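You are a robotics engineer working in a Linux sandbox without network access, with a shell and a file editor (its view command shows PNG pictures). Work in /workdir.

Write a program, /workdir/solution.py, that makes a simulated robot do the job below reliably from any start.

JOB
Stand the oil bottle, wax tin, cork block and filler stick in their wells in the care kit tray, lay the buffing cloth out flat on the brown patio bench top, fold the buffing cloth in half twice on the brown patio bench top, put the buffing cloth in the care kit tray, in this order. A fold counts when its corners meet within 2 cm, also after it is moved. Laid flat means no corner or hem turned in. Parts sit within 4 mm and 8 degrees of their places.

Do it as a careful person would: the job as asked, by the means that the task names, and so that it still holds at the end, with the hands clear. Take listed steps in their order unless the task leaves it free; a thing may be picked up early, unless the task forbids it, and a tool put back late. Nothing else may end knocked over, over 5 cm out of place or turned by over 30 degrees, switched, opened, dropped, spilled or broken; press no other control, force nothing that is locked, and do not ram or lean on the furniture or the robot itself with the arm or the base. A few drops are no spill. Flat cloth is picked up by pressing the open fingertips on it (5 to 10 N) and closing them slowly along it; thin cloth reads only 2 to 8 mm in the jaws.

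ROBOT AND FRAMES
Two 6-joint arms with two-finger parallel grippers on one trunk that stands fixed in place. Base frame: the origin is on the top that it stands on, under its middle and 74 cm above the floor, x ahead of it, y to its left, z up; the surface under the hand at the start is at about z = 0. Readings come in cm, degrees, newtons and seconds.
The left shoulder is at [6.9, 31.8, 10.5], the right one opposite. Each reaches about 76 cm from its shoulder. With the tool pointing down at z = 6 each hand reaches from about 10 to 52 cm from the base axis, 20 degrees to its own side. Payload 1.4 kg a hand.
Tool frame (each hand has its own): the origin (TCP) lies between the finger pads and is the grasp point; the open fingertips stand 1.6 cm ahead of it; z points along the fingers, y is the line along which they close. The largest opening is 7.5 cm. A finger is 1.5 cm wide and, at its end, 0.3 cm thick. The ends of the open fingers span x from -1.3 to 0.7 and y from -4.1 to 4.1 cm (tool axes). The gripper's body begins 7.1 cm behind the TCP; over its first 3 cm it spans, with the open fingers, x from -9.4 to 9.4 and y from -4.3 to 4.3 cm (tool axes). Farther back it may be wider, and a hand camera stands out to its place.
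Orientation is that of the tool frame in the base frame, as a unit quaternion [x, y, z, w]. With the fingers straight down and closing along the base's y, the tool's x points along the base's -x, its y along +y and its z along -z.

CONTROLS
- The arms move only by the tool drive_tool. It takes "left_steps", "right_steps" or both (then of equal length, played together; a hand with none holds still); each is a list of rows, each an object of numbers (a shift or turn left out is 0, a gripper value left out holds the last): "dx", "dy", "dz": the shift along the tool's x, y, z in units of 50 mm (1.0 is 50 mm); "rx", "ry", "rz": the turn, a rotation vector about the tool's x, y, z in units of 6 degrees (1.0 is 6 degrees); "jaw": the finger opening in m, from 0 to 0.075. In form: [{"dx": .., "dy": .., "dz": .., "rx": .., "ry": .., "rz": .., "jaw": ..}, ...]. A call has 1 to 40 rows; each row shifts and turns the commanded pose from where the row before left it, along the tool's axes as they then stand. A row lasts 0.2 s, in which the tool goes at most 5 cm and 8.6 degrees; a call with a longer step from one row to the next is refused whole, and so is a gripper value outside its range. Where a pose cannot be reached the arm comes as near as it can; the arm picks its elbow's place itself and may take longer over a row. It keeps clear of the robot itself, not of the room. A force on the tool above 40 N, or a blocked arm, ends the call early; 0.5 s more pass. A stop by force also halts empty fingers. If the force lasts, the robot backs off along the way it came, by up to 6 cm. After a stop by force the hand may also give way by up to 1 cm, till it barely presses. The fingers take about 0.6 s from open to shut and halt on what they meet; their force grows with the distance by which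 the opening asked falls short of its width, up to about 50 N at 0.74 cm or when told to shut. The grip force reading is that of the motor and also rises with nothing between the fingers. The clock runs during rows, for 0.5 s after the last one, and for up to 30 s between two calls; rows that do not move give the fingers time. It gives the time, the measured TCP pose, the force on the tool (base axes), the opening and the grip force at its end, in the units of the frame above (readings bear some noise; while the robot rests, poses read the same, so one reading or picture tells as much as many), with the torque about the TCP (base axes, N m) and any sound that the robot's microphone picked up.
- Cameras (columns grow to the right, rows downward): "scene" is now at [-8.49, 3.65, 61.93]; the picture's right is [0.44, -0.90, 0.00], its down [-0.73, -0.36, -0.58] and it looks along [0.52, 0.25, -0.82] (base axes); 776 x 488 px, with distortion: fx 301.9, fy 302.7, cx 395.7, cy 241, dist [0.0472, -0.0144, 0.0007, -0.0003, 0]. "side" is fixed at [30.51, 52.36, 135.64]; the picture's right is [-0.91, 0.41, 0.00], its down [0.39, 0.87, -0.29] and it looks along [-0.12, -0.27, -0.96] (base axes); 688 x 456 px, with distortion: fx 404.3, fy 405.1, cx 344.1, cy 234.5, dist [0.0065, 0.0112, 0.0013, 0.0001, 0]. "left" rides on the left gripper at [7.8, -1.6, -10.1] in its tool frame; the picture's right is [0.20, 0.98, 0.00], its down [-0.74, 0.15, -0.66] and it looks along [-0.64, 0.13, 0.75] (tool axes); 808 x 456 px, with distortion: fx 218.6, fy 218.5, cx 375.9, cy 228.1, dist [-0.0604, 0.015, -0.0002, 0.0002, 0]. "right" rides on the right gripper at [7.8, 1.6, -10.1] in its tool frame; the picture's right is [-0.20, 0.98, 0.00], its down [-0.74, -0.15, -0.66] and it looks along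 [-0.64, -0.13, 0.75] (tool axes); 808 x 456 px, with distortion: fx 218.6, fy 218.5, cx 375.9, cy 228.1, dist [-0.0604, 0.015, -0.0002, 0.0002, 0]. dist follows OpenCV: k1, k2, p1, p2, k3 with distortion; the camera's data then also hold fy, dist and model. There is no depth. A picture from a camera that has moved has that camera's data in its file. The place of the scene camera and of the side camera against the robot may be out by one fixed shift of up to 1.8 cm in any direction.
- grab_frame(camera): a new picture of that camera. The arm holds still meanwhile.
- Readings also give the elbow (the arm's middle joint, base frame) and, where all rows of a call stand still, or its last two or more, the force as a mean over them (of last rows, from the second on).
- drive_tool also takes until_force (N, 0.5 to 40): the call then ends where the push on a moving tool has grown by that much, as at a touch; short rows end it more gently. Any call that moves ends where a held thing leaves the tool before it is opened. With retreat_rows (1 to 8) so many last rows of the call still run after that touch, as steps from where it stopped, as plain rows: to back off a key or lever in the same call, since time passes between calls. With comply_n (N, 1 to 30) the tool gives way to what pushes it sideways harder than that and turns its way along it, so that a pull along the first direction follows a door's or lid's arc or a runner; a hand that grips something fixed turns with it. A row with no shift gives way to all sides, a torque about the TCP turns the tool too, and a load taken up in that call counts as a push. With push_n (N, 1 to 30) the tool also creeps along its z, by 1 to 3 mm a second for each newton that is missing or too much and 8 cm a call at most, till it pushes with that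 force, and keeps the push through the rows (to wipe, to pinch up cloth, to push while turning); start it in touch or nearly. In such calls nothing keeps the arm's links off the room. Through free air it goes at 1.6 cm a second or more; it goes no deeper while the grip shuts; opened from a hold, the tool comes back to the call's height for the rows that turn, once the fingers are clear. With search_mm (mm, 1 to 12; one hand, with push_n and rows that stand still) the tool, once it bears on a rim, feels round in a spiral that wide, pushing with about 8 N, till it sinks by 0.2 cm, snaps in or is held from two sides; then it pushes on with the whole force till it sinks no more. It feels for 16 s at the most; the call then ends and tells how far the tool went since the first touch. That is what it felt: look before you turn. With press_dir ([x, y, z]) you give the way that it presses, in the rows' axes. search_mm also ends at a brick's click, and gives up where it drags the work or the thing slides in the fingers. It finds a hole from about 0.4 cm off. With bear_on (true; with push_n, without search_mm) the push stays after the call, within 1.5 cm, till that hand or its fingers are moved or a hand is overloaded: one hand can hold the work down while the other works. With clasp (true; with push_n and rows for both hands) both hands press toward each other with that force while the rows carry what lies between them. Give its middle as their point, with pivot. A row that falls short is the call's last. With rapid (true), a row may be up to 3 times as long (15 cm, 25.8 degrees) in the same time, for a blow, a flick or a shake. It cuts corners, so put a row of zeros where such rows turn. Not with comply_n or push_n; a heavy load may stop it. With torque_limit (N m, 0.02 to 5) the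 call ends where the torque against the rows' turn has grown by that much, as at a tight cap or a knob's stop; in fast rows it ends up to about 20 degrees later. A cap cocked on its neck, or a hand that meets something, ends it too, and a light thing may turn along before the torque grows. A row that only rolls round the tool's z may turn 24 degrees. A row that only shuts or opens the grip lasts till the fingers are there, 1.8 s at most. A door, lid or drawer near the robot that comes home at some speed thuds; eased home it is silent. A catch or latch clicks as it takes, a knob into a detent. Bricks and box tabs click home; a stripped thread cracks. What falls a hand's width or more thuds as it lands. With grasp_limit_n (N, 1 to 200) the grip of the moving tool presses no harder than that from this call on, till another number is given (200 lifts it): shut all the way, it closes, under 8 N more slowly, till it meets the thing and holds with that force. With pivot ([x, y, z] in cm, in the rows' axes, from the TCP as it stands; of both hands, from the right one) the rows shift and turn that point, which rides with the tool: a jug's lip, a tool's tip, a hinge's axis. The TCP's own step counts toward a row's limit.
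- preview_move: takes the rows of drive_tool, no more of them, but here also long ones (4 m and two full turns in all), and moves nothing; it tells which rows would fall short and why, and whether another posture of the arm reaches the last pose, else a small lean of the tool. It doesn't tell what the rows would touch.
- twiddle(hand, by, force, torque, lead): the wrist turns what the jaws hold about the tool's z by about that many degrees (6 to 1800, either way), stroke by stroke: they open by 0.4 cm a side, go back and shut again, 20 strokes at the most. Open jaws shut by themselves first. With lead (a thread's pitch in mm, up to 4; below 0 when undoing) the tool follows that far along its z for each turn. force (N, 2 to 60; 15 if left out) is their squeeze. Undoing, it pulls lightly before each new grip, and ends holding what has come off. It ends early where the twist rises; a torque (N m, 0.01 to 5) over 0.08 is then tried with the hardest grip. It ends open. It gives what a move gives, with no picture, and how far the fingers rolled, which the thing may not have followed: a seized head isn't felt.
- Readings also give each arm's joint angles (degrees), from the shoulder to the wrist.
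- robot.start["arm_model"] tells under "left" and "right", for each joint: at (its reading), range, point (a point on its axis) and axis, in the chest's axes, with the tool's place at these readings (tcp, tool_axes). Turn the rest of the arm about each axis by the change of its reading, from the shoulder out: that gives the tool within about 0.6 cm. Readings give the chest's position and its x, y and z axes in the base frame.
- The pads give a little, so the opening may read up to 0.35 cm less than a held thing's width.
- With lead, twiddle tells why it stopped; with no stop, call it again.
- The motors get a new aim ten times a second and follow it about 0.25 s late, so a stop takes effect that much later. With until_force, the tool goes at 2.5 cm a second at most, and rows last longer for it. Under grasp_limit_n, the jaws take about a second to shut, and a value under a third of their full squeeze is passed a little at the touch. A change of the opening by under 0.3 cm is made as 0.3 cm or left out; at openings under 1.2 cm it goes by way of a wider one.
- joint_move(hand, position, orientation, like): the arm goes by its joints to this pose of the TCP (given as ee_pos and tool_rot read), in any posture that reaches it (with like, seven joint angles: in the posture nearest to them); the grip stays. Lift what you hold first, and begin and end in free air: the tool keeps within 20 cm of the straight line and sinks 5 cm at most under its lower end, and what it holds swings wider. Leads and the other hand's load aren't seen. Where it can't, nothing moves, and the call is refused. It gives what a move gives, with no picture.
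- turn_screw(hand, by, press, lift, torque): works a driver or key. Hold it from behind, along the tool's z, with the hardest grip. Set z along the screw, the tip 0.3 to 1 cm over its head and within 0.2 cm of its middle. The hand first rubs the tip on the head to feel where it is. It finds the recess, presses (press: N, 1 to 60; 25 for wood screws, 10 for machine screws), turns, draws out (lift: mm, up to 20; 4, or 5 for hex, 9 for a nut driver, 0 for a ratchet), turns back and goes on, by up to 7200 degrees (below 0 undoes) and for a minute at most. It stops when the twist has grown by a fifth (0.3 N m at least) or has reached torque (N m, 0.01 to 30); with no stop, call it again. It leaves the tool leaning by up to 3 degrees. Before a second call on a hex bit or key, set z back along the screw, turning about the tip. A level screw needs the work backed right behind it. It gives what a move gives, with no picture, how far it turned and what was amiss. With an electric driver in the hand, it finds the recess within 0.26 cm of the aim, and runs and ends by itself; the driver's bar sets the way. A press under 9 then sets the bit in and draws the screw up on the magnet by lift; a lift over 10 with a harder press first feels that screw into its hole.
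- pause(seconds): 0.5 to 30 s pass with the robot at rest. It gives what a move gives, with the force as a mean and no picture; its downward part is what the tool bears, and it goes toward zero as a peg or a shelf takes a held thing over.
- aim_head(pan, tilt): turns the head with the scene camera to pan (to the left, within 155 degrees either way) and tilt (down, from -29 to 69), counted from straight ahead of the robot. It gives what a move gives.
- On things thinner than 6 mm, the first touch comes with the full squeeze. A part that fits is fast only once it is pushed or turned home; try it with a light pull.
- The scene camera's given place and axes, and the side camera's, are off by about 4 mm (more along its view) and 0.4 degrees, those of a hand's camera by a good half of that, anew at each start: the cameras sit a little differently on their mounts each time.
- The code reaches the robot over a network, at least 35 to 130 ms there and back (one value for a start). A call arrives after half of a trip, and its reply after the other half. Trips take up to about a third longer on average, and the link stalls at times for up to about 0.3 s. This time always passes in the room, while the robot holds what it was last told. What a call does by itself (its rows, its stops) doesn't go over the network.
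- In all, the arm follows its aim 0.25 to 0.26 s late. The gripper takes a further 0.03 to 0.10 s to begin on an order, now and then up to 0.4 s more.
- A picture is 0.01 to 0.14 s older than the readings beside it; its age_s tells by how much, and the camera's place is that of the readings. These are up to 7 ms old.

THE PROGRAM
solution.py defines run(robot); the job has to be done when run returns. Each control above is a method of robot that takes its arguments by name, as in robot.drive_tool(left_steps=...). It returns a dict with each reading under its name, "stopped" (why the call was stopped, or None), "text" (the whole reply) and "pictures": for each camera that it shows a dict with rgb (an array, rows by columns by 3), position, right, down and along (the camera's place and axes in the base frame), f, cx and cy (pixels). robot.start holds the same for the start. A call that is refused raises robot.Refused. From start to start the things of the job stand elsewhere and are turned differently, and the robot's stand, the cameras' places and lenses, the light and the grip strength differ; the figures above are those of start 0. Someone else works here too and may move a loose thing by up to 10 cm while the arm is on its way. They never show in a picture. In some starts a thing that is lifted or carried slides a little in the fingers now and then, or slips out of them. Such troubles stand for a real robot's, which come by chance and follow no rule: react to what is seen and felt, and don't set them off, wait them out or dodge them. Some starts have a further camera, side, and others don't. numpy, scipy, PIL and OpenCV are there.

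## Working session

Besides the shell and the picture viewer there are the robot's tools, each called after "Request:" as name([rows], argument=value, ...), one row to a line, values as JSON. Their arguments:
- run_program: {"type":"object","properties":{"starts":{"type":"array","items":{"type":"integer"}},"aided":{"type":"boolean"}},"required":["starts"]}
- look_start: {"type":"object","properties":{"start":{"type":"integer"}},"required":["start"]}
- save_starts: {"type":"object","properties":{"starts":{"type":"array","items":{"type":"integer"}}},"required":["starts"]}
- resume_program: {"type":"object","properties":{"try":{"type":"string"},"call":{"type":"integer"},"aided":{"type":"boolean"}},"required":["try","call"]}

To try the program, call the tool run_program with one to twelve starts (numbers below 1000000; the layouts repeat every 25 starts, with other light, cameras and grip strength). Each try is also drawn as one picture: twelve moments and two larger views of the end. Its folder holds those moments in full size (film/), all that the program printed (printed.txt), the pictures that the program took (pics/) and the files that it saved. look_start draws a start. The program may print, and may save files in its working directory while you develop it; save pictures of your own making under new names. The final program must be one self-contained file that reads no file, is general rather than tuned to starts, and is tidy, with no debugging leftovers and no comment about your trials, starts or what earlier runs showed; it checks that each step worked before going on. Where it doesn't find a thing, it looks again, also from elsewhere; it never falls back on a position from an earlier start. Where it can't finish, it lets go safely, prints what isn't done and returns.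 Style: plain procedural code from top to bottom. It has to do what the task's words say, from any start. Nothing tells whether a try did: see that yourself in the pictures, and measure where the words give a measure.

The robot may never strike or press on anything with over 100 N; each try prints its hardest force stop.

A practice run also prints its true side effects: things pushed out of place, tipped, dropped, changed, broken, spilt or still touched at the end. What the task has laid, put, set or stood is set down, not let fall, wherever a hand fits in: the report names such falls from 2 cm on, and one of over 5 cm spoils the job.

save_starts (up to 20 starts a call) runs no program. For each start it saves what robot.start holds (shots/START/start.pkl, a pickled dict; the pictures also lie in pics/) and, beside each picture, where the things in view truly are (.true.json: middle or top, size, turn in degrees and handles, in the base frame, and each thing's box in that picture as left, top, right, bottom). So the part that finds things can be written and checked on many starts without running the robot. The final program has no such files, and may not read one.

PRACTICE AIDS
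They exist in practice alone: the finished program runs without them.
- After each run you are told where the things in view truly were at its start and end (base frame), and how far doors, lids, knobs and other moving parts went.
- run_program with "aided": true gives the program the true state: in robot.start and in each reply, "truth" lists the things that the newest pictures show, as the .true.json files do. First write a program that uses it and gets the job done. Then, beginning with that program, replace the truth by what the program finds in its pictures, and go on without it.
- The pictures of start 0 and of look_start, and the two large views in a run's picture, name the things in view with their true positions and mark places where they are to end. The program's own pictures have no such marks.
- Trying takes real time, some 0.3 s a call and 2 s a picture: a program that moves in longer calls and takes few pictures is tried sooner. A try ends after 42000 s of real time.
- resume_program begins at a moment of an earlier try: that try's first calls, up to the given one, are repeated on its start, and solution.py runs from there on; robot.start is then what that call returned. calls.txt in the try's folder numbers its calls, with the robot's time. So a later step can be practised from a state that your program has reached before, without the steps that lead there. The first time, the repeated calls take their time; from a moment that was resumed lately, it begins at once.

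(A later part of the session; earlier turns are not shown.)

```bash
cd /workdir/dev/src; cat 70_cloth.py 72_pinch.py 74_flatten.py 76_fold.py
```

```text
# --------------------------------------------------------------------------- seeing the cloth


def yellowness(view):
    """Near 1 on the cloth, near 0 on wood and on white."""
    r, g, b = cv2.split(smooth(view, 0.7))
    return np.clip(((g - b) / (g + b + 12) - 0.2) / 0.24, 0, 1) * np.clip((g / (r + 3) - 0.56) / 0.08, 0, 1)


def cloth_shape(job, view, z=0.2, cell=0.2):
    """The largest yellow patch, the tin aside, mapped on the level z, or None. Its outline runs anticlockwise."""
    tin = PARTS[1]
    hide_part(view, tin, seat_pose(job, tin))
    ground = grid_points((-25, 75), (-75, 100), cell, z)
    mask = sample(yellowness(view) * ~view.hidden, project(view, ground)) > 0.5
    mask = cv2.morphologyEx(mask.astype(np.uint8), cv2.MORPH_OPEN, np.ones((3, 3)))
    mask = cv2.morphologyEx(mask, cv2.MORPH_CLOSE, np.ones((5, 5)))
    contour = max(cv2.findContours(mask, cv2.RETR_EXTERNAL, cv2.CHAIN_APPROX_NONE)[0], key=cv2.contourArea, default=None)
    if contour is None or cv2.contourArea(contour) * cell ** 2 < 40:
        return None
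    mask = cv2.drawContours(np.zeros_like(mask), [contour], 0, 1, -1)
    points = ground[mask > 0][:, :2]
    return SimpleNamespace(outline=ground[contour[:, 0, 1], contour[:, 0, 0], :2], points=points, middle=points.mean(0),
                           cover=len(points) * (cell / CLOTH_SIDE) ** 2, cell=cell, origin=ground[0, 0, :2], level=z,
                           depth=cv2.distanceTransform(mask, cv2.DIST_L2, 5) * cell)


def depth_in(shape, points):
    """How far points lie inside the shape's outline."""
    return sample(shape.depth, ((points - shape.origin) / shape.cell)[..., ::-1])


def see_cloth(job):
    """Get the arms out of the way and look for the cloth: on the bench first, then to the sides."""
    park(job)
    shape = cloth_shape(job, look_towards(job, (36, -18)))
    if shape and shape.middle[1] < 25:
        return shape
    travel(job, {"left": rest_pose(job, "left", 0)})
    for place in ((10, 60), (30, 40), (30, -45)):
        shape = cloth_shape(job, look_towards(job, place))
        if shape:
            return shape
    raise Trouble("the cloth isn't in sight")


def hem_pixels(view, yellow, points, normals, reach):
    """Which of these points of an outline have the cloth's edge within reach along their normals, and the edge's pixels."""
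    pixels = project(view, points[:, None] + np.linspace(-reach, reach, 41)[:, None] * normals[:, None])
    inside = sample(yellow, pixels) > 0.5
    found = visible(view, pixels).all(1) & inside[:, :2].all(1) & ~inside[:, -2:].any(1)
    return found, project(view, points + ((inside.mean(1) - 0.5) * 2 * reach)[:, None] * normals)[found]


def aiming_error(job, hand, shape):
    """How far the fingertips truly are from where they are reckoned, by the cloth's outline in the hand's picture."""
    view, tip = look(job, hand), tip_of(tool(job, hand))
    reckoned, yellow, change = view.pose, yellowness(view), np.zeros(6)
    along = np.roll(shape.outline, -4, 0) - np.roll(shape.outline, 4, 0)
    normals = np.c_[along[:, 1], -along[:, 0], np.zeros(len(along))] / (np.linalg.norm(along, axis=1)[:, None] + 1e-9)
    points = np.c_[shape.outline, np.full(len(along), shape.level)]
    near = np.flatnonzero(np.linalg.norm(points - tip, axis=1) < 27)[::4]
    for reach in (2.4, 1.4, 1.0):
        found, pixels = hem_pixels(view, yellow, points[near], normals[near], reach)
        if found.sum() < 8:
            return np.zeros(3)
        seen, facing = points[near[found]], normals[near[found]]

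        def misfit(change):
            view.pose = nudge(reckoned, change)
            off = ((on_plane(view, pixels, shape.level) - seen) * facing).sum(1)
            return np.r_[off / (0.15 + np.linalg.norm(seen - tip, axis=1) / 70), change / (0.5, 0.5, 0.2, 0.3, 0.3, 0.5)]

        change = least_squares(misfit, change, loss="soft_l1", max_nfev=15).x
        view.pose = nudge(reckoned, change)
    error = compose(view.pose, compose(invert(reckoned), (tip, np.eye(3))))[0] - tip
    job.trace("aim", hand, error, change[3:], found.sum(), round(np.median(np.abs(misfit(change))), 1))
    return at_height(error, 0)


def sharp_corners(outline, most=125):
    """Indices of the points where an outline turns a corner of at most so many degrees."""
    ahead, behind = np.roll(outline, -18, 0) - outline, np.roll(outline, 18, 0) - outline
    angles = np.degrees(np.arctan2(ahead[:, 0] * behind[:, 1] - ahead[:, 1] * behind[:, 0], (ahead * behind).sum(1))) % 360
    angles += np.arange(len(angles)) * 1e-6
    least = np.min([np.roll(angles, shift) for shift in range(-15, 16)], axis=0)
    return np.flatnonzero((angles == least) & (angles < most))


def stretches(outline, corners, first, way):
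    """Stretches of an outline from one of its corners, one way round: where each ends, how far it bows, and if at a corner."""
    order = (first + way * np.arange(len(outline) // 2)) % len(outline)
    points = outline[order] - outline[first]
    lengths = np.linalg.norm(points, axis=1) + 1e-9
    bows = np.tril(np.abs(points[:, None, 0] * points[:, 1] - points[:, None, 1] * points[:, 0]) / lengths[:, None]).max(1)
    ends = {*np.flatnonzero(np.isin(order, corners)), *(np.argmax(lengths > length) for length in (21, 24.5, 28, 31.5))}
    return [(outline[order[end]], bows[end], order[end] in corners) for end in ends if 19 < lengths[end] < CLOTH_SIDE + 3]


def four_sides(shape):
    """The quadrilateral that fits a shape: its corners, anticlockwise from the far left, the sides that follow them,
    and how much cloth is missing at each corner."""
    centre, size, angle = cv2.minAreaRect(shape.outline.astype(np.float32))
    corners = cv2.boxPoints((centre, size, angle)).astype(float)
    turn = wrap(angle, 90)
    corners = corners[np.argsort([(heading(corner - centre) - turn) % 360 for corner in corners])]
    for band in (4.0, 2.0, 1.2):
        lines = []
        for a, b in zip(corners, np.roll(corners, -1, 0)):
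            along, out = (shape.outline - a) @ unit(b - a) / norm(b - a), (shape.outline - a) @ direction(heading(b - a) - 90)
            points = shape.outline[(np.abs(along - 0.5) < 0.42) & (np.abs(out) < band)]
            dx, dy, x, y = cv2.fitLine(np.r_[points, [a, b]].astype(np.float32), cv2.DIST_L1, 0, 0.01, 0.01).ravel()
            lines.append((-dy, dx, dy * x - dx * y))
        crossings = np.cross(np.roll(lines, 1, 0), lines)
        corners = crossings[:, :2] / crossings[:, 2:]
    gaps = np.linalg.norm(shape.points - corners[:, None], axis=-1).min(1)
    return SimpleNamespace(corners=corners, sides=np.linalg.norm(np.roll(corners, -1, 0) - corners, axis=1), gaps=gaps)
# --------------------------------------------------------------------------- pinching the cloth


def pinch_pose(job, hand, point, yaw, room=1.2):
    """The most upright clear pose with level fingertips on a point and the tool turned to a heading, or None."""
    level = float(ground_level(job, at_height(point, 0)))
    for pitch in sorted(range(-36, 41, 4), key=lambda pitch: abs(pitch - 1)):
        poses = [tip_pose(at_height(point, level + z), attitude(yaw, pitch)) for z in (0, 4)]
        if all(joints_for(job, hand, pose, 6) is not None for pose in poses) and clearance(job, hand, poses, 5).min() > room:
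            return poses[0]
    return None


def pinch_near(job, hand, shape, target, yaw, margin, skews):
    """The cost and pose of the best pinch near a point of the outline, with both fingertips well on the cloth.

    skews gives the cost of each turn of the tool away from the heading yaw.
    """
    points = shape.points[np.linalg.norm(shape.points - target, axis=1) < 8]
    options = []
    for skew, cost in skews.items():
        across = direction(yaw + skew + 90) * PINCH_OPENING / 2
        fits = np.min([depth_in(shape, points + side * across) for side in (-1, 0, 1)], axis=0) > margin
        if fits.any():
            point = points[np.argmin(np.linalg.norm(points - target, axis=1) + 100 * ~fits)]
            pose = pinch_pose(job, hand, point, yaw + skew)
            if pose:
                failures = sum(norm(point - spot) < 2.5 for spot in job.failed_spots)
                options.append((cost + norm(point - target) + 5 * (1 + pose[1][2, 2]) + 4 * failures, pose))
    return min(options, key=lambda option: option[0], default=(math.inf, None))


def yaw_of(pose):
    return wrap(heading(pose[1][:, 1]) - 90)


def press(job, spots, forces, heights=(1.2, 0.7, 0.3, 0.1), shares=(0.2, 0.5, 0.8, 1)):
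    """Bring the fingertips down at these poses and bear down with growing shares of these forces."""
    follow(job, {hand: [must_reach(job, hand, above(pose, z)) for z in (*heights, *[0.1] * len(shares))] for hand, pose in spots.items()},
           forces={hand: np.r_[np.zeros(len(heights)), shares] * forces[hand] for hand in spots})


def shut_along(job, spots, forces, opening, pressed=True):
    """Close the pressed fingertips slowly to an opening; should a call be stopped, press again and go on."""
    for _ in range(8):
        try:
            if not pressed:
                press(job, spots, forces, (), (0.6, 1))
            steps = 1 + int(max(width(job, hand) - opening for hand in spots) / 0.45)
            return set_jaws(job, {hand: np.linspace(width(job, hand), opening, steps + 1)[1:] if opening else [0] * 3
                                  for hand in spots}, grasp_limit_n=200)
        except Trouble:
            pressed = False


def pinch(job, spots, forces):
    """Press the open fingertips on the cloth at these poses and close them along it, easing off for the last squeeze."""
    press(job, spots, forces)
    shut_along(job, spots, forces, 1.3)
    shut_along(job, spots, dict.fromkeys(spots, job.ease), 0, False)


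def holds_cloth(job, hand):
    return 0.185 < width(job, hand) < 3


def let_go(job, hands, opening=PINCH_OPENING, rise=6.0):
    """Open the fingers and lift them off the cloth."""
    set_jaws(job, {hand: [opening] for hand in hands})
    carry(job, {hand: [tip_of(tool(job, hand)) + rise * UP] for hand in hands}, step=2)


def stroke(job, spots, shifts, jaws=None):
    """Press the fingertips lightly on the cloth at these poses and slide them along the bench."""
    paths = {}
    for hand, pose in spots.items():
        poses = [pose] + [nearest_pose(job, hand, tip_of(pose) + at_height(share * shifts[hand], 0.1), pose[1], job.q[hand])
                          for share in np.linspace(0.2, 1, 5)]
        last = np.argmin(np.r_[clearance(job, hand, poses[1:], PINCH_OPENING + 0.5), 0] > 0.9)
        paths[hand] = [must_reach(job, hand, poses[min(k, last)]) for k in range(1, 6)]
    follow(job, paths, jaws, dict.fromkeys(paths, [3.0] * 5))
    carry(job, {hand: [tip_of(tool(job, hand)) + 6 * UP] for hand in spots}, step=2)


def take(job, shape, spots, aim=True):
    """Pinch the cloth at these poses; a hand that comes up empty tries again a little further in."""
    job.failed_spots += [tip_of(pose)[:2] for pose in spots.values()]
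    travel(job, {hand: above(pose, 4) for hand, pose in spots.items()}, dict.fromkeys(spots, PINCH_OPENING))
    if aim:
        note(job, job.robot.pause(seconds=0.5))
        spots = {hand: (pose[0] - aiming_error(job, hand, shape), pose[1]) for hand, pose in spots.items()}
    for attempt in range(1, 4):
        come_to(job, {hand: above(pose, 1.6) for hand, pose in spots.items()})
        pinch(job, spots, dict.fromkeys(spots, 7.0))
        spots = {hand: (pose[0] + at_height(0.6 * unit(shape.middle - tip_of(pose)[:2]), 0), pose[1])
                 for hand, pose in spots.items() if not holds_cloth(job, hand)}
        if not spots:
            return
        let_go(job, spots, PINCH_OPENING + 0.4 * attempt, 3.5)
    raise Trouble("the fingers don't get hold of the cloth")


def landing_pose(job, hand, point, yaw):
    """A clear pose with level fingertips on a point, turned from this heading by as little as the arm needs."""
    for turn in sorted(range(-112, 113, 8), key=abs):
        pose = pinch_pose(job, hand, point, yaw + turn, 1.5)
        if pose:
            return pose
    raise Trouble(f"the {hand} hand can't get down at {np.round(point, 1)}")


def lay_start(landing, way, height, swing=0.0):
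    """Where the fingertips wait before they lay the cloth along a way that ends at the landing pose."""
    return tip_of(landing) + at_height(swing * unit(way) - way, height + swing / 4)


def draw_down(job, landings, way, height, swing=0.0):
    """Draw the hanging cloth down along the bench; a swing back first makes its lower edge land further behind."""
    shares, levels = np.array([(0, 0.11, 0.4, 0.69, 0.89, 0.99, 1), (1, 0.91, 0.74, 0.54, 0.3, 0.1, 0)])
    curve = np.c_[np.outer(shares - 1, way), np.maximum(levels * height, 1.5)]
    lengths = np.r_[0, np.cumsum(np.linalg.norm(np.diff(curve, axis=0), axis=1))]
    marks = np.r_[np.arange(0 if swing else 2, lengths[-1] - 4, 3.9), lengths[-1] - np.array([3.5, 1.6, 0.5, 0])]
    offsets = [at_height(share * swing * unit(way) - way, height + swing / 4) for share in (0.62, 0.24) if swing]
    offsets += list(np.array([np.interp(marks, lengths, values) for values in curve.T]).T)
    paths = {}
    for hand, landing in landings.items():
        start, paths[hand] = tool(job, hand), [job.q[hand]]
        for offset, share in zip(offsets, np.clip((np.arange(len(offsets)) - 1) / (len(offsets) - 4), 0, 1)):
            pose = nearest_pose(job, hand, tip_of(landing) + offset, blend(start, landing, share)[1], paths[hand][-1])
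            paths[hand].append(must_reach(job, hand, pose))
    follow(job, {hand: path[1:] for hand, path in paths.items()})


def put_cloth_down(job):
    """After a mishap, lower what the hands may still hold, beside the tray or where they are, and get them clear."""
    for _ in range(4):
        tips = {hand: tip_of(tool(job, hand)) for hand in HANDS}
        high = {hand: tip for hand, tip in tips.items() if width(job, hand) < 3 and tip[2] > 6}
        try:
            if high:
                middle = np.mean(list(high.values()), axis=0)
                shift = at_height((36, -20) if len(high) == 2 or "right" in high else (30, left_lane(job) - 8), middle[2]) - middle
                shift *= middle[1] < 40
                carry(job, {hand: [tip + shift, at_height(tip + shift, 4)] for hand, tip in high.items()},
                      {hand: attitude(bearing(hand, tip + shift), 20) for hand, tip in high.items()})
            low = [hand for hand in HANDS if width(job, hand) < 3 or tip_of(tool(job, hand))[2] < 3]
            return let_go(job, low) if low else None
        except Trouble:
            pass
    set_jaws(job, {hand: [PINCH_OPENING] for hand in HANDS})
# --------------------------------------------------------------------------- laying the cloth out


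def left_lane(job):
    """The y along which the left hand works beside the tray."""
    return min(place_points(job.tray, box_corners((-16.5, 16.5), (-12.8, 12.8), (0,)))[:, 1].min() - 6, -3.0)


def hem_place(job, hand, outward, apart):
    """Where a hand ends up that lays the cloth outward, as far as the left arm reaches, or inward."""
    lane = left_lane(job)
    far = ARM_BASE["left"][0] + math.sqrt(56.5 ** 2 - min(45.0, ARM_BASE["left"][1] - lane) ** 2)
    return np.array([far if outward else 21.5, lane - apart * (hand == "right")])


def round_base(hand, radius, angle, z):
    return at_height(ARM_BASE[hand][:2] + radius * direction(angle), z)


def draw_out(job, shape):
    """Lift the cloth by an outlying tip and draw it out along the bench; gives the way that its tail points."""
    options = []
    for tip, hand in itertools.product(shape.outline[sharp_corners(shape.outline, 150)], HANDS):
        yaw = bearing(hand, tip) + wrap(heading(tip - shape.middle) - bearing(hand, tip), 180)
        cost, pose = pinch_near(job, hand, shape, tip, yaw, 1.6, {skew: abs(skew) / 30 for skew in range(-75, 76, 25)})
        options.append((cost - norm(tip - shape.middle) + 4 * (hand == "left"), hand, pose))
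    _, hand, pose = min(options, key=lambda option: option[0], default=(0, None, None))
    if not pose:
        raise Trouble("the cloth is out of reach")
    take(job, shape, {hand: pose}, aim=False)
    head = np.array((20, -22) if hand == "left" else (24, -36))
    way, landing = head - (53, left_lane(job) - 1), landing_pose(job, hand, head, bearing(hand, head))
    start, finish = bearing(hand, pose[0]), lay_start(landing, way, 47)
    carry(job, {hand: [at_height(tip_of(pose), 20), round_base(hand, 29, start, 55)]}, {hand: attitude(start, 20)}, 3.5)
    arc = [easy_pose(job, hand, round_base(hand, 28, angle, 56), pitch=60) for angle in np.linspace(start, bearing(hand, finish), 4)[1:]]
    follow(job, joint_paths(job, {hand: arc}))
    carry(job, {hand: [finish]}, {hand: landing[1]})
    note(job, job.robot.pause(seconds=2))
    draw_down(job, {hand: landing}, way, 47)
    let_go(job, [hand])
    return -unit(way)


def skew_costs(job, hand, outward):
    """The drawback of each turn of the jaws against the hem: askew they hold badly, and one that the arm
    can't keep till the end twists the corner."""
    skews = np.arange(-105 if hand == "left" else -45, 106, 15)
    kept = np.array([skew for skew in skews if pinch_pose(job, hand, hem_place(job, hand, outward, 31), skew, 1.5)] + [360])
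    return {skew: 1.2 * abs(math.sin(math.radians(2 * skew))) + abs(skew) / 150 + np.abs(kept - skew).min() / 14 for skew in skews}


def plan_lay(job, shape, ends, skews):
    """How the left and the right hand take the cloth at two points of its outline and which way they lay it, or None."""
    yaw = wrap(heading(ends[0] - ends[1]) - 90)
    outward = (shape.middle - ends[0]) @ direction(yaw) < 0
    if abs(yaw) > 120:
        return None
    costs, poses = zip(*(pinch_near(job, hand, shape, end, yaw, 1.2, skews[hand, outward]) for hand, end in zip(HANDS, ends)))
    if not all(poses) or any(arm_gap(job, {hand: must_reach(job, hand, raised(job, hand, pose, height))
                                           for hand, pose in zip(HANDS, poses)}) < 2.5 for height in (0, 13)):
        return None
    return SimpleNamespace(cost=sum(costs) + (not outward), spots=dict(zip(HANDS, poses)), yaw=yaw, outward=outward, ends=ends)


def choose_hold(job, shape, trail):
    """The plan to lift the cloth by a corner that has trailed, and as much of a hem beside it as lies open; or None."""
    edge, holds, best = shape.outline, [], (-math.inf, None)
    corners = sharp_corners(edge, 135)
    skews = {key: skew_costs(job, *key) for key in itertools.product(HANDS, (True, False))}
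    for first, way in itertools.product(corners, (1, -1)):
        lag = (edge[corners] @ trail).max() - edge[first] @ trail
        for end, bow, at_corner in stretches(edge, corners, first, way):
            length = norm(end - edge[first])
            merit = min(length, CLOTH_SIDE) - 1.2 * max(0, lag - 2) - 2.5 * max(0, bow - 0.9 - 0.04 * length) + 5 * (at_corner and length > 31)
            holds += [(merit + 4 * (length < 31), (edge[first], end)), (merit, (end, edge[first]))]
    for merit, ends in sorted(holds, key=lambda hold: -hold[0]):
        plan = plan_lay(job, shape, ends, skews) if merit - 6 > max(best[0], -5) else None
        if plan and merit - plan.cost > best[0]:
            best = merit - plan.cost, plan
    job.trace("hold", round(best[0], 1))
    return best[1]


def hands_apart(job):
    return norm(tip_of(tool(job, "left")) - tip_of(tool(job, "right")))


def stretch(job):
    """Draw the right hand away till the taut cloth holds it back; gives the distance between the hands."""
    tip, apart = tip_of(tool(job, "right")), hands_apart(job)
    for extra in np.arange(1.5, 1.25 * CLOTH_SIDE - apart, 1.5):
        carry(job, {"right": [tip - (0, extra, 0)]})
        if apart + extra - hands_apart(job) > 1.3:
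            break
    return hands_apart(job)


def lay_out(job, shape, plan):
    """Lift the cloth with both hands, stretch it and draw it down on the bench; gives the way that its tail points."""
    def landings(apart):
        return {hand: landing_pose(job, hand, hem_place(job, hand, plan.outward, apart), yaw_of(plan.spots[hand]) - plan.yaw) for hand in HANDS}

    take(job, shape, plan.spots)
    way = np.array([(24 if plan.outward else 61) - hem_place(job, "left", plan.outward, 0)[0], 0]) * -1
    height, swing = (33, 11) if plan.outward else (35.5, 0)
    spots, routes = landings(max(hands_apart(job) - 1, 17)), {}
    carry(job, {hand: [at_height(tip_of(tool(job, hand)), 13)] for hand in HANDS})
    for hand in HANDS:
        first, last = tip_of(tool(job, hand)), lay_start(spots[hand], way, height, swing)
        routes[hand] = [at_height((first + last) / 2, 27), last]
    carry(job, routes, {hand: spots[hand][1] for hand in HANDS})
    spots = landings(stretch(job) - 0.3)
    job.trace("apart", round(hands_apart(job), 1), [(round(wrap(yaw_of(plan.spots[h]) - plan.yaw)), round(yaw_of(spots[h]))) for h in HANDS])
    draw_down(job, spots, way, height, swing)
    press(job, spots, dict.fromkeys(HANDS, 3.0), (0.8, 0.3))
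    # The inner fingers stay put while the outer ones spread the corners.
    spread = {hand: spots[hand][1][:2, 1] * np.clip(spots[hand][1][:2, 1] @ (2 * np.sign(way[0]), side), -2.4, 2.4)
              for hand, side in zip(HANDS, (1.2, -2.4))}
    stroke(job, spots, spread, dict.fromkeys(HANDS, np.linspace(1.3, PINCH_OPENING + 0.5, 5)))
    return -unit(way)


def flatten_step(job, shape, trail):
    plan = choose_hold(job, shape, trail) if shape.middle[1] < 25 else None
    if plan:
        job.trace("lay", np.array(plan.ends).round().tolist(), round(plan.yaw), plan.outward)
    trail = lay_out(job, shape, plan) if plan else draw_out(job, shape)
    job.failed_spots = []
    return trail
# --------------------------------------------------------------------------- folding and stowing the cloth


def reach_spot(job, hand, point, yaw):
    pose = pinch_pose(job, hand, point, yaw)
    if not pose:
        raise Trouble("the cloth is out of reach")
    return pose


def drape(job, ends, way, axes):
    """Lift what the hands hold till it hangs free, draw it along a way that ends over these points, and let go."""
    routes = {}
    for hand, end in ends.items():
        first = tip_of(tool(job, hand))
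        routes[hand] = [at_height(first, 6), at_height(first, 19), at_height(end - way, 19)]
    carry(job, routes, axes, 2)
    note(job, job.robot.pause(seconds=1))
    job.hook("hang")
    carry(job, {hand: [at_height(end - share * way, z) for share, z in ((0.92, 16.3), (0.58, 14), (0.29, 10.5), (0, 5.5))]
                for hand, end in ends.items()})
    job.hook("laid")
    let_go(job, list(ends))


def fold_once(job, shape):
    """Lift the flat cloth by the middles of its side hems, so that its halves hang together, and lay it down."""
    far_left, near_left, near_right, far_right = four_sides(shape).corners
    ends = (far_left + near_left) / 2, (far_right + near_right) / 2
    across = unit(ends[0] - ends[1])
    spots = {hand: reach_spot(job, hand, end - side * 1.6 * across, heading(across) - 90 - side * 90)
             for hand, end, side in zip(HANDS, ends, (1, -1))}
    take(job, shape, spots)
    ends = {hand: np.array([28, left_lane(job) - aside]) for hand, aside in zip(HANDS, (0, hands_apart(job) + 0.8))}
    drape(job, ends, np.array([-24.0, 0]), {hand: rot_y(-20) @ attitude(yaw) for hand, yaw in zip(HANDS, (-90, 90))})


def fold_again(job, shape):
    """Raise a ridge through both layers of the halved cloth, lift the cloth by it and lay it down sideways."""
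    far_left, near_left, near_right, far_right = four_sides(shape).corners
    fold, edge = (near_left + near_right) / 2, (far_left + far_right) / 2
    yaw = heading(near_left + far_left - near_right - far_right) - 90
    for point in (fold + 1.7 * direction(yaw), fold + 0.45 * (edge - fold)):
        spot = reach_spot(job, "right", point, yaw)
        travel(job, {"right": above(spot, 4)}, {"right": 6})
        pinch(job, {"right": spot})
        if norm(point - fold) < 3:
            carry(job, {"right": [at_height(point, 4), at_height(point, 1)]}, step=1.5)
            let_go(job, ["right"], 6, 5)
    drape(job, {"right": landing_pose(job, "right", np.array([33, -34]), 0)}, np.array([0, -20.0]), 15.5)


def stow(job, shape):
    """Lift the folded cloth by the middle of its last fold and lay it in the tray's bay."""
    far_left, near_left, near_right, far_right = four_sides(shape).corners
    yaw = heading(far_right - near_right)
    spot = reach_spot(job, "right", (near_right + far_right) / 2 + 1.7 * direction(yaw + 90), yaw + 90)
    travel(job, {"right": above(spot, 4)}, {"right": 5})
    pinch(job, {"right": spot})
    end = place_points(job.tray, at_height(BAY_CENTRE + (0, -7), 0))[:2]
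    drape(job, {"right": landing_pose(job, "right", end, 90)}, np.array([0, -16.0]), 17.5)
```

```bash
cd /workdir/dev/src; cat 30_tray.py 60_part_sight.py
```

```text
# --------------------------------------------------------------------------- the tray


def outline(size, centre=(0.0, 0.0), spacing=0.45):
    """Points and outward normals round a circle (size is a radius) or a rectangle (two half sides)."""
    if len(size) == 1:
        angles = np.linspace(0, 2 * np.pi, max(16, int(2 * np.pi * size[0] / spacing)), endpoint=False)
        normals = np.c_[np.cos(angles), np.sin(angles)]
        return centre + normals * size[0], normals
    points, normals = [], []
    for normal in np.array([(1, 0), (0, 1), (-1, 0), (0, -1)], float):
        half = abs(normal[::-1] @ size) - 0.25
        for t in np.linspace(-half, half, int(2 * half / spacing) + 2):
            points.append(centre + normal * size + t * normal[::-1])
            normals.append(normal)
    return np.array(points), np.array(normals)


def inside(size, centre, points, margin=0.0):
    offset = points[..., :2] - centre
    if len(size) == 1:
        return np.linalg.norm(offset, axis=-1) < size[0] - margin
    return np.all(np.abs(offset) < np.array(size) - margin, axis=-1)


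def in_wells(points, margin):
    return np.any([inside(part.well, part.seat, points, margin) for part in PARTS], axis=0)


def tray_edges(eye):
    """The tray's edges as seen from a point in its own frame: points, normals and brightness steps."""
    groups = [("outer", TRAY_HEIGHT, 1, *outline(TRAY_HALF, spacing=0.7)),
              ("bay", TRAY_HEIGHT, -1, *outline(BAY_HALF, BAY_CENTRE, 0.7)),
              ("rack", TRAY_HEIGHT, -1, *outline(RACK_HALF, RACK_CENTRE, 0.6))]
    for part in PARTS:
        groups += [(kind, z, -1, *outline(part.well, part.seat)) for kind, z in (("lip", RACK_TOP), ("foot", TRAY_FLOOR))]
    kinds = np.concatenate([[kind] * len(xy) for kind, _, _, xy, _ in groups])
    points = np.concatenate([np.c_[xy, np.full(len(xy), z)] for _, z, _, xy, _ in groups])
    normals = np.concatenate([np.c_[n * way, np.zeros(len(n))] for _, _, way, _, n in groups])

    def sight_at(z):
        return eye + (points - eye) * ((z - eye[2]) / (points[:, 2] - eye[2]))[:, None]

    slant = ((eye - points) * normals).sum(1) / (eye[2] - points[:, 2])
    three_pixels = np.linalg.norm(points - eye, axis=1) / 75
    wall_shows = slant * (RACK_TOP - TRAY_FLOOR) > three_pixels
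    over_rim = inside(RACK_HALF, RACK_CENTRE, sight_at(TRAY_HEIGHT), 0.2)
    signs = np.zeros(len(points))
    signs[(kinds == "outer") | (kinds == "rack")] = -1
    signs[(kinds == "bay") & (slant * (TRAY_HEIGHT - TRAY_FLOOR) > three_pixels)] = -1
    signs[(kinds == "lip") & over_rim & wall_shows] = -1
    signs[(kinds == "lip") & over_rim & (slant < 0) & in_wells(sight_at(TRAY_FLOOR), 0.15)] = 1
    signs[(kinds == "foot") & over_rim & wall_shows & in_wells(sight_at(RACK_TOP), 0.15)] = 1
    return points, normals, signs


def greenness(view):
    """How much greener than red each pixel is: high on the rack, low on wood, whatever the light."""
    r, g, _ = cv2.split(smooth(view, 1.2))
    return np.log((g + 12) / (r + 12))


def looks_green(points, eye):
    """Which points at the height of the rack's top show its green to an eye, all in the tray's frame."""
    at_rim = eye + (points - eye) * (TRAY_HEIGHT - eye[2]) / (RACK_TOP - eye[2])
    return inside(RACK_HALF, RACK_CENTRE, points) & inside(RACK_HALF, RACK_CENTRE, at_rim) & ~in_wells(points, 0)


def aim_at_rack(view, tray, reach, twists=(0,)):
    """Turn the view's pose so that the rack's pattern falls on the green in the picture.

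    The pattern is tried up to reach pixels off, and with each twist about the line of sight.
    """
    points = grid_points((5, 19.5), (-15.5, 15.5), 0.6, RACK_TOP).reshape(-1, 3)
    green = looks_green(points, place_points(invert(tray), view.pose[0]))
    points = place_points(tray, points)
    image = greenness(view)
    image = cv2.GaussianBlur(np.clip(image - np.median(image), -0.1, 0.4) * ~view.hidden, (0, 0), 2)
    shifts = np.mgrid[-reach:reach + 1:3, -reach:reach + 1:3].reshape(2, -1).T
    middle = np.clip(np.median(project(view, points[green]), axis=0), 0, view.rgb.shape[1::-1])
    expected, guesses = unit(rays(view, middle)), []
    for twist in twists:
        pose = nudge(view.pose, np.r_[0, 0, 0, expected * twist])
        scores = sample(image, project(view, points, pose) + shifts[:, None]) @ (green - green.mean())
        guesses.append((scores.max(), twist, shifts[scores.argmax()]))
    _, twist, shift = max(guesses, key=lambda guess: guess[0])
    for turn in (np.degrees(np.cross(unit(rays(view, middle + shift)), expected)), expected * twist):
        view.pose = nudge(view.pose, np.r_[0, 0, 0, turn])


def fit_view(view, image, edges, spread, reaches):
    """Move the view's pose till level edges match the image; gives the matches and their share, or None.

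    edges gives their points, normals and signs for the camera's place; spread is how far (cm, degrees) it may be out.
    """
    first, change, weights = view.pose, np.zeros(6), 1 / np.repeat(spread, 3)
    for reach in reaches:
        points, normals, signs = edges(view.pose[0])
        found, pixels, across = find_edges(view, image, points, np.cross(normals, UP), normals, signs, reach)
        if len(found) < 30:
            return None

        def misfit(x):
            return np.r_[((project(view, points[found], nudge(first, x)) - pixels) * across).sum(1), x * weights]

        fit = least_squares(misfit, change, loss="cauchy", f_scale=reach / 5, max_nfev=15)
        change, view.pose = fit.x, nudge(first, fit.x)
    agree = np.abs(fit.fun[:-6]) < 0.4 * reaches[-1]
    return SimpleNamespace(view=view, points=points[found][agree], pixels=pixels[agree], across=across[agree],
                           share=agree.sum() / np.count_nonzero((signs != 0) & visible(view, project(view, points))))


def fit_to_tray(view, tray, spread=(1.0, 2.0), reaches=(10, 7, 5, 3, 2)):
    """Move the view's pose till the tray matches the picture; gives the matches, or None if too few agree."""
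    def edges(eye):
        points, normals, signs = tray_edges(place_points(invert(tray), eye))
        return place_points(tray, points), normals @ tray[1].T, signs

    match = fit_view(view, smooth(view, 0.7).mean(2), edges, spread, reaches)
    if not match or len(match.points) < 60 or match.share < 0.5:
        return None
    match.points = place_points(invert(tray), match.points)
    return match


def spot_tray(view):
    """The tray's pose, from its green rack and its edges, or None."""
    ground = grid_points((-10, 80), (-80, 80), 0.5, RACK_TOP)
    image = greenness(view)
    plan = sample(image, project(view, ground), float(np.median(image)))
    patch = grid_points((-14, 14), (-14, 14), 0.5, RACK_TOP)
    guesses = []
    for yaw in range(-180, 180, 4):
        points = patch @ rot_z(yaw) + at_height(RACK_CENTRE, 0)
        pattern = looks_green(points, at_height(RACK_CENTRE, 100)).astype(np.float32)
        near = inside(np.add(RACK_HALF, 1.8), RACK_CENTRE, points)
        scores = cv2.filter2D(plan, -1, (pattern - pattern[near].mean()) * near)
        guesses.append((scores.max(), yaw, ground.reshape(-1, 3)[scores.argmax()]))
    seen_from = view.pose
    for _, yaw, centre in sorted(guesses, key=lambda guess: -guess[0])[:10]:
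        tray = (at_height(centre, 0) - rot_z(yaw) @ at_height(RACK_CENTRE, 0), rot_z(yaw))
        match = fit_to_tray(view, tray, (1.0, 1.0), (6, 4, 3, 2))
        view.pose = seen_from
        if match:
            return tray_in_view(match, tray)
    return None


def tray_in_view(match, tray):
    """The pose on the bench at which the tray explains the matched edges, the camera staying put."""
    def moved(x):
        return nudge(tray, np.array([x[0], x[1], 0, 0, 0, x[2]]))

    def misfit(x):
        return ((project(match.view, place_points(moved(x), match.points)) - match.pixels) * match.across).sum(1)

    return moved(least_squares(misfit, np.zeros(3), loss="soft_l1").x)
# --------------------------------------------------------------------------- seeing the parts


def band_normals(part, band, normals):
    """The normals of one band of a part's profile, for the normals of its outline."""
    (share, z, _), (next_share, next_z, _) = part.profile[band:band + 2]
    out, up = unit((next_z - z, (share - next_share) * part.size[-1]))
    return np.c_[normals * out, np.full(len(normals), up)]


def part_surface(part):
    """Points on a part's coloured bands, with their normals, bands and colours."""
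    ring, normals = outline(part.size, spacing=1.0)
    patches = []
    for band, ((share, z, colour), (next_share, next_z, _)) in enumerate(zip(part.profile, part.profile[1:])):
        for t in (0.2, 0.5, 0.8) * (colour is not None):
            points = np.c_[ring * (share + t * (next_share - share)), np.full(len(ring), z + t * (next_z - z))]
            patches.append((points, band_normals(part, band, normals), np.full(len(ring), band), [colour] * len(ring)))
    return [np.concatenate(column) for column in zip(*patches)]


def part_edges(part, eye):
    """Points and tangents of the edges of a part that show to an eye in its own frame."""
    ring, normals = outline(part.size, spacing=0.3)
    points, tangents, below = [], [], np.tile(-UP, (len(ring), 1))
    for band, ((share, z, _), (next_share, next_z, _)) in enumerate(zip(part.profile, part.profile[1:])):
        level, above = np.c_[ring * share, np.full(len(ring), z)], band_normals(part, band, normals)
        sight = (eye - level) / norm(eye)
        shows = np.maximum((sight * below).sum(1), (sight * above).sum(1)) > 0.15
        points.append(level[shows])
        tangents.append(np.c_[-normals[:, 1], normals[:, 0], np.zeros(len(ring))][shows])
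        below = above
        if next_share != share:
            continue
        if len(part.size) == 2:
            sides = [signs * part.size for signs in np.array([(1, 1), (1, -1), (-1, 1), (-1, -1)])
                     if np.any(signs * eye[:2] > np.add(part.size, 1))]
        else:
            angle = math.degrees(math.acos(min(1.0, share * part.size[0] / norm(eye[:2]))))
            sides = [share * part.size[0] * direction(heading(eye) + way * angle) for way in (1, -1) if angle > 40]
        for side in sides:
            points.append(np.array([at_height(side, height) for height in np.arange(z + 0.3, next_z - 0.2, 0.3)]))
            tangents.append(np.tile(UP, (len(points[-1]), 1)))
    return np.concatenate(points), np.concatenate(tangents)


def log_colours(view, sigma):
    """Brightness, red over green and green over blue, as logarithms."""
    r, g, b = cv2.split(np.log(smooth(view, sigma) + 10))
    return cv2.merge([(r + 2 * g + b) / 4, r - g, g - b])


def bench_colours(job, view):
    """The picture's colours against those of the bare bench in it."""
    image = log_colours(view, 0.7)
    ground = grid_points((16, 54), (-45, 38), 1.5).reshape(-1, 3)
    pixels = project(view, ground[~inside(np.add(TRAY_HALF, 3), (0, 0), place_points(invert(job.tray), ground))])
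    colours = sample(image, pixels[visible(view, pixels)])
    return image - np.median(colours, axis=0)


def ground_level(job, points):
    """The height of what lies under points: the bench, the tray's floor, its rack or its walls."""
    local = place_points(invert(job.tray), points)
    return np.select([inside(BAY_HALF, BAY_CENTRE, local), inside(RACK_HALF, RACK_CENTRE, local), inside(TRAY_HALF, (0, 0), local)],
                     [TRAY_FLOOR, RACK_TOP, TRAY_HEIGHT], 0.0)


def in_sight(job, view, points):
    """Which points show in a picture, hidden neither by the hand nor by the tray."""
    eye, level = view.pose[0], ground_level(job, points)
    at_rim = eye + (points - eye) * ((TRAY_HEIGHT - eye[2]) / np.minimum(points[..., 2:] - eye[2], -1e-3))
    clear = (points[..., 2] > TRAY_HEIGHT) | ((ground_level(job, at_rim) == level) & ((points[..., 2] > level) | (level < 1)))
    return visible(view, project(view, points)) & clear


def likeness(job, view, image, part, origins, axes, stride):
    """How much more the picture looks like the part than like the bench (-1 to 1), with the part at each origin."""
    points, normals, bands, colours = (column[::stride] for column in part_surface(part))
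    points, normals = points @ axes.T + origins[:, None], normals @ axes.T
    sight = view.pose[0] - points
    shows = ((sight * normals).sum(-1) > 0.25 * np.linalg.norm(sight, axis=-1)) & in_sight(job, view, points)
    shade, colours, loose = 1 - np.maximum(normals[:, 2:], 0), colours[:, :3], colours[:, 3:]
    spread = loose * ((0.14, 0.06, 0.08) + shade * (0.14, 0.02, 0.02) + np.abs(colours) * (0, 0.15, 0.25))
    seen = sample(image, project(view, points))
    match = np.exp(-0.5 * (((seen - colours - shade * SHADE) / spread) ** 2).sum(-1))
    match -= np.exp(-0.5 * ((seen / (0.14, 0.05, 0.06)) ** 2).sum(-1))
    return np.mean([(match * shows)[:, bands == band].sum(1) / (shows[:, bands == band].sum(1) + 0.5)
                    for band in set(bands)], axis=0)


def fit_part(job, view, part, pose, frame, spread):
    """Move a part's pose till its edges match the picture; gives it with the share of edges that agree.

    spread tells how far it may be shifted along and turned about each axis of the frame.
    """
    image, local, spread = smooth(view, 0.7), compose(invert(frame), pose), np.array(spread)

    def moved(change):
        return compose(frame, compose((change[:3], rot(change[3:])), local))

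    points, tangents = part_edges(part, place_points(invert(pose), view.pose[0]))
    along = project(view, place_points(pose, points + 0.02 * tangents)) - project(view, place_points(pose, points))
    across = 1.5 * along[:, ::-1] * (1, -1) / np.linalg.norm(along, axis=1)[:, None]
    tries = np.random.default_rng(0).normal(0, 1.2, (1500, 6)) * np.linspace(0, 1, 1500)[:, None] ** 0.2
    world = np.array([place_points(moved(change * spread), points) for change in tries])
    pixels = project(view, world)
    steps = np.linalg.norm(sample(image, pixels + across) - sample(image, pixels - across), axis=-1)
    scores = (np.tanh(steps / 25) * in_sight(job, view, world)).mean(1) - 0.004 * (tries ** 2).sum(1)
    fits = []
    for change in tries[np.argsort(-scores)[:4]] * spread:
        for reach in (4, 3, 2):
            pose = moved(change)
            points, tangents = part_edges(part, place_points(invert(pose), view.pose[0]))
            world, tangents = place_points(pose, points), tangents @ pose[1].T
            shows = in_sight(job, view, world)
            found, pixels, across = find_edges(view, image, world, tangents, np.cross(tangents, view.pose[0] - world), shows, reach)

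            def misfit(x):
                off = ((project(view, place_points(moved(x), points[found])) - pixels) * across).sum(1)
                return np.r_[off / np.hypot(1, 2 * off / reach), 2 * x / spread]

            fit = least_squares(misfit, change, max_nfev=8)
            change = fit.x
        fits.append((moved(change), np.count_nonzero(np.abs(fit.fun[:-6]) < 0.6) / max(30, shows.sum())))
    return max(fits, key=lambda fit: fit[1])


def part_hull(part):
    """Points all round a part, in its own frame."""
    ring = outline(np.add(part.size, 0.2), spacing=1.0)[0]
    return np.array([at_height(point, z) for point in ring for z in np.linspace(0, part.height, 4)])


def hide_part(view, part, pose):
    """Mark the pixels that a part covers."""
    pixels = project(view, place_points(pose, part_hull(part)))
    view.hidden = cv2.fillConvexPoly(view.hidden.astype(np.uint8), cv2.convexHull(pixels.astype(np.int32)), 1) > 0


def lying_pose(part, middle, yaw):
    """The pose of a round part that lies over this point of the ground, its top towards a heading."""
    axes = rot_z(yaw) @ rot_y(90)
    return middle + part.size[0] * UP - axes[:, 2] * part.height / 2, axes


def spot_part(job, view, part, lying=False):
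    """The pose of a part anywhere in a picture, standing or lying, or None."""
    image, guesses = bench_colours(job, view), []
    ground = grid_points((16, 64), (-50, 54), 0.6).reshape(-1, 3)
    ground[:, 2] = ground_level(job, ground)
    ground = ground[ground[:, 2] < TRAY_HEIGHT]
    for other in PARTS:
        if other is not part and other.name in job.places and is_seated(job, other):
            ground = ground[np.linalg.norm(ground - job.places[other.name][0], axis=1) > 3.5]
    for yaw in range(0, 360, 15) if lying else range(0, 180, 12 if len(part.size) == 2 else 180):
        offset, axes = lying_pose(part, np.zeros(3), yaw) if lying else (0, rot_z(yaw))
        near = ground[np.argsort(-likeness(job, view, image, part, ground + offset, axes, 7))[:60]] + offset
        near = (near[:, None] + grid_points((-0.2, 0.2), (-0.2, 0.2), 0.2).reshape(-1, 3)).reshape(-1, 3)
        scores = likeness(job, view, image, part, near, axes, 1)
        guesses += [(scores[k], (near[k], axes)) for k in np.argsort(-scores)[:200]]
    guesses.sort(key=lambda guess: -guess[0])
    fits = []
    while guesses and len(fits) < 3:
        score, pose = guesses[0]
        middle = place_points(pose, UP * part.height / 2)
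        pose, agreement = fit_part(job, view, part, pose, (middle, np.eye(3)), (0.25, 0.25, 0.05, 0.3, 0.3, 5))
        fits.append((score + agreement, pose))
        guesses = [guess for guess in guesses if norm(guess[1][0] - pose[0]) > 2]
    score, pose = max(fits, key=lambda fit: fit[0])
    job.trace("spot", part.name, lying, round(score, 2))
    return pose if score > part.sure else None
```

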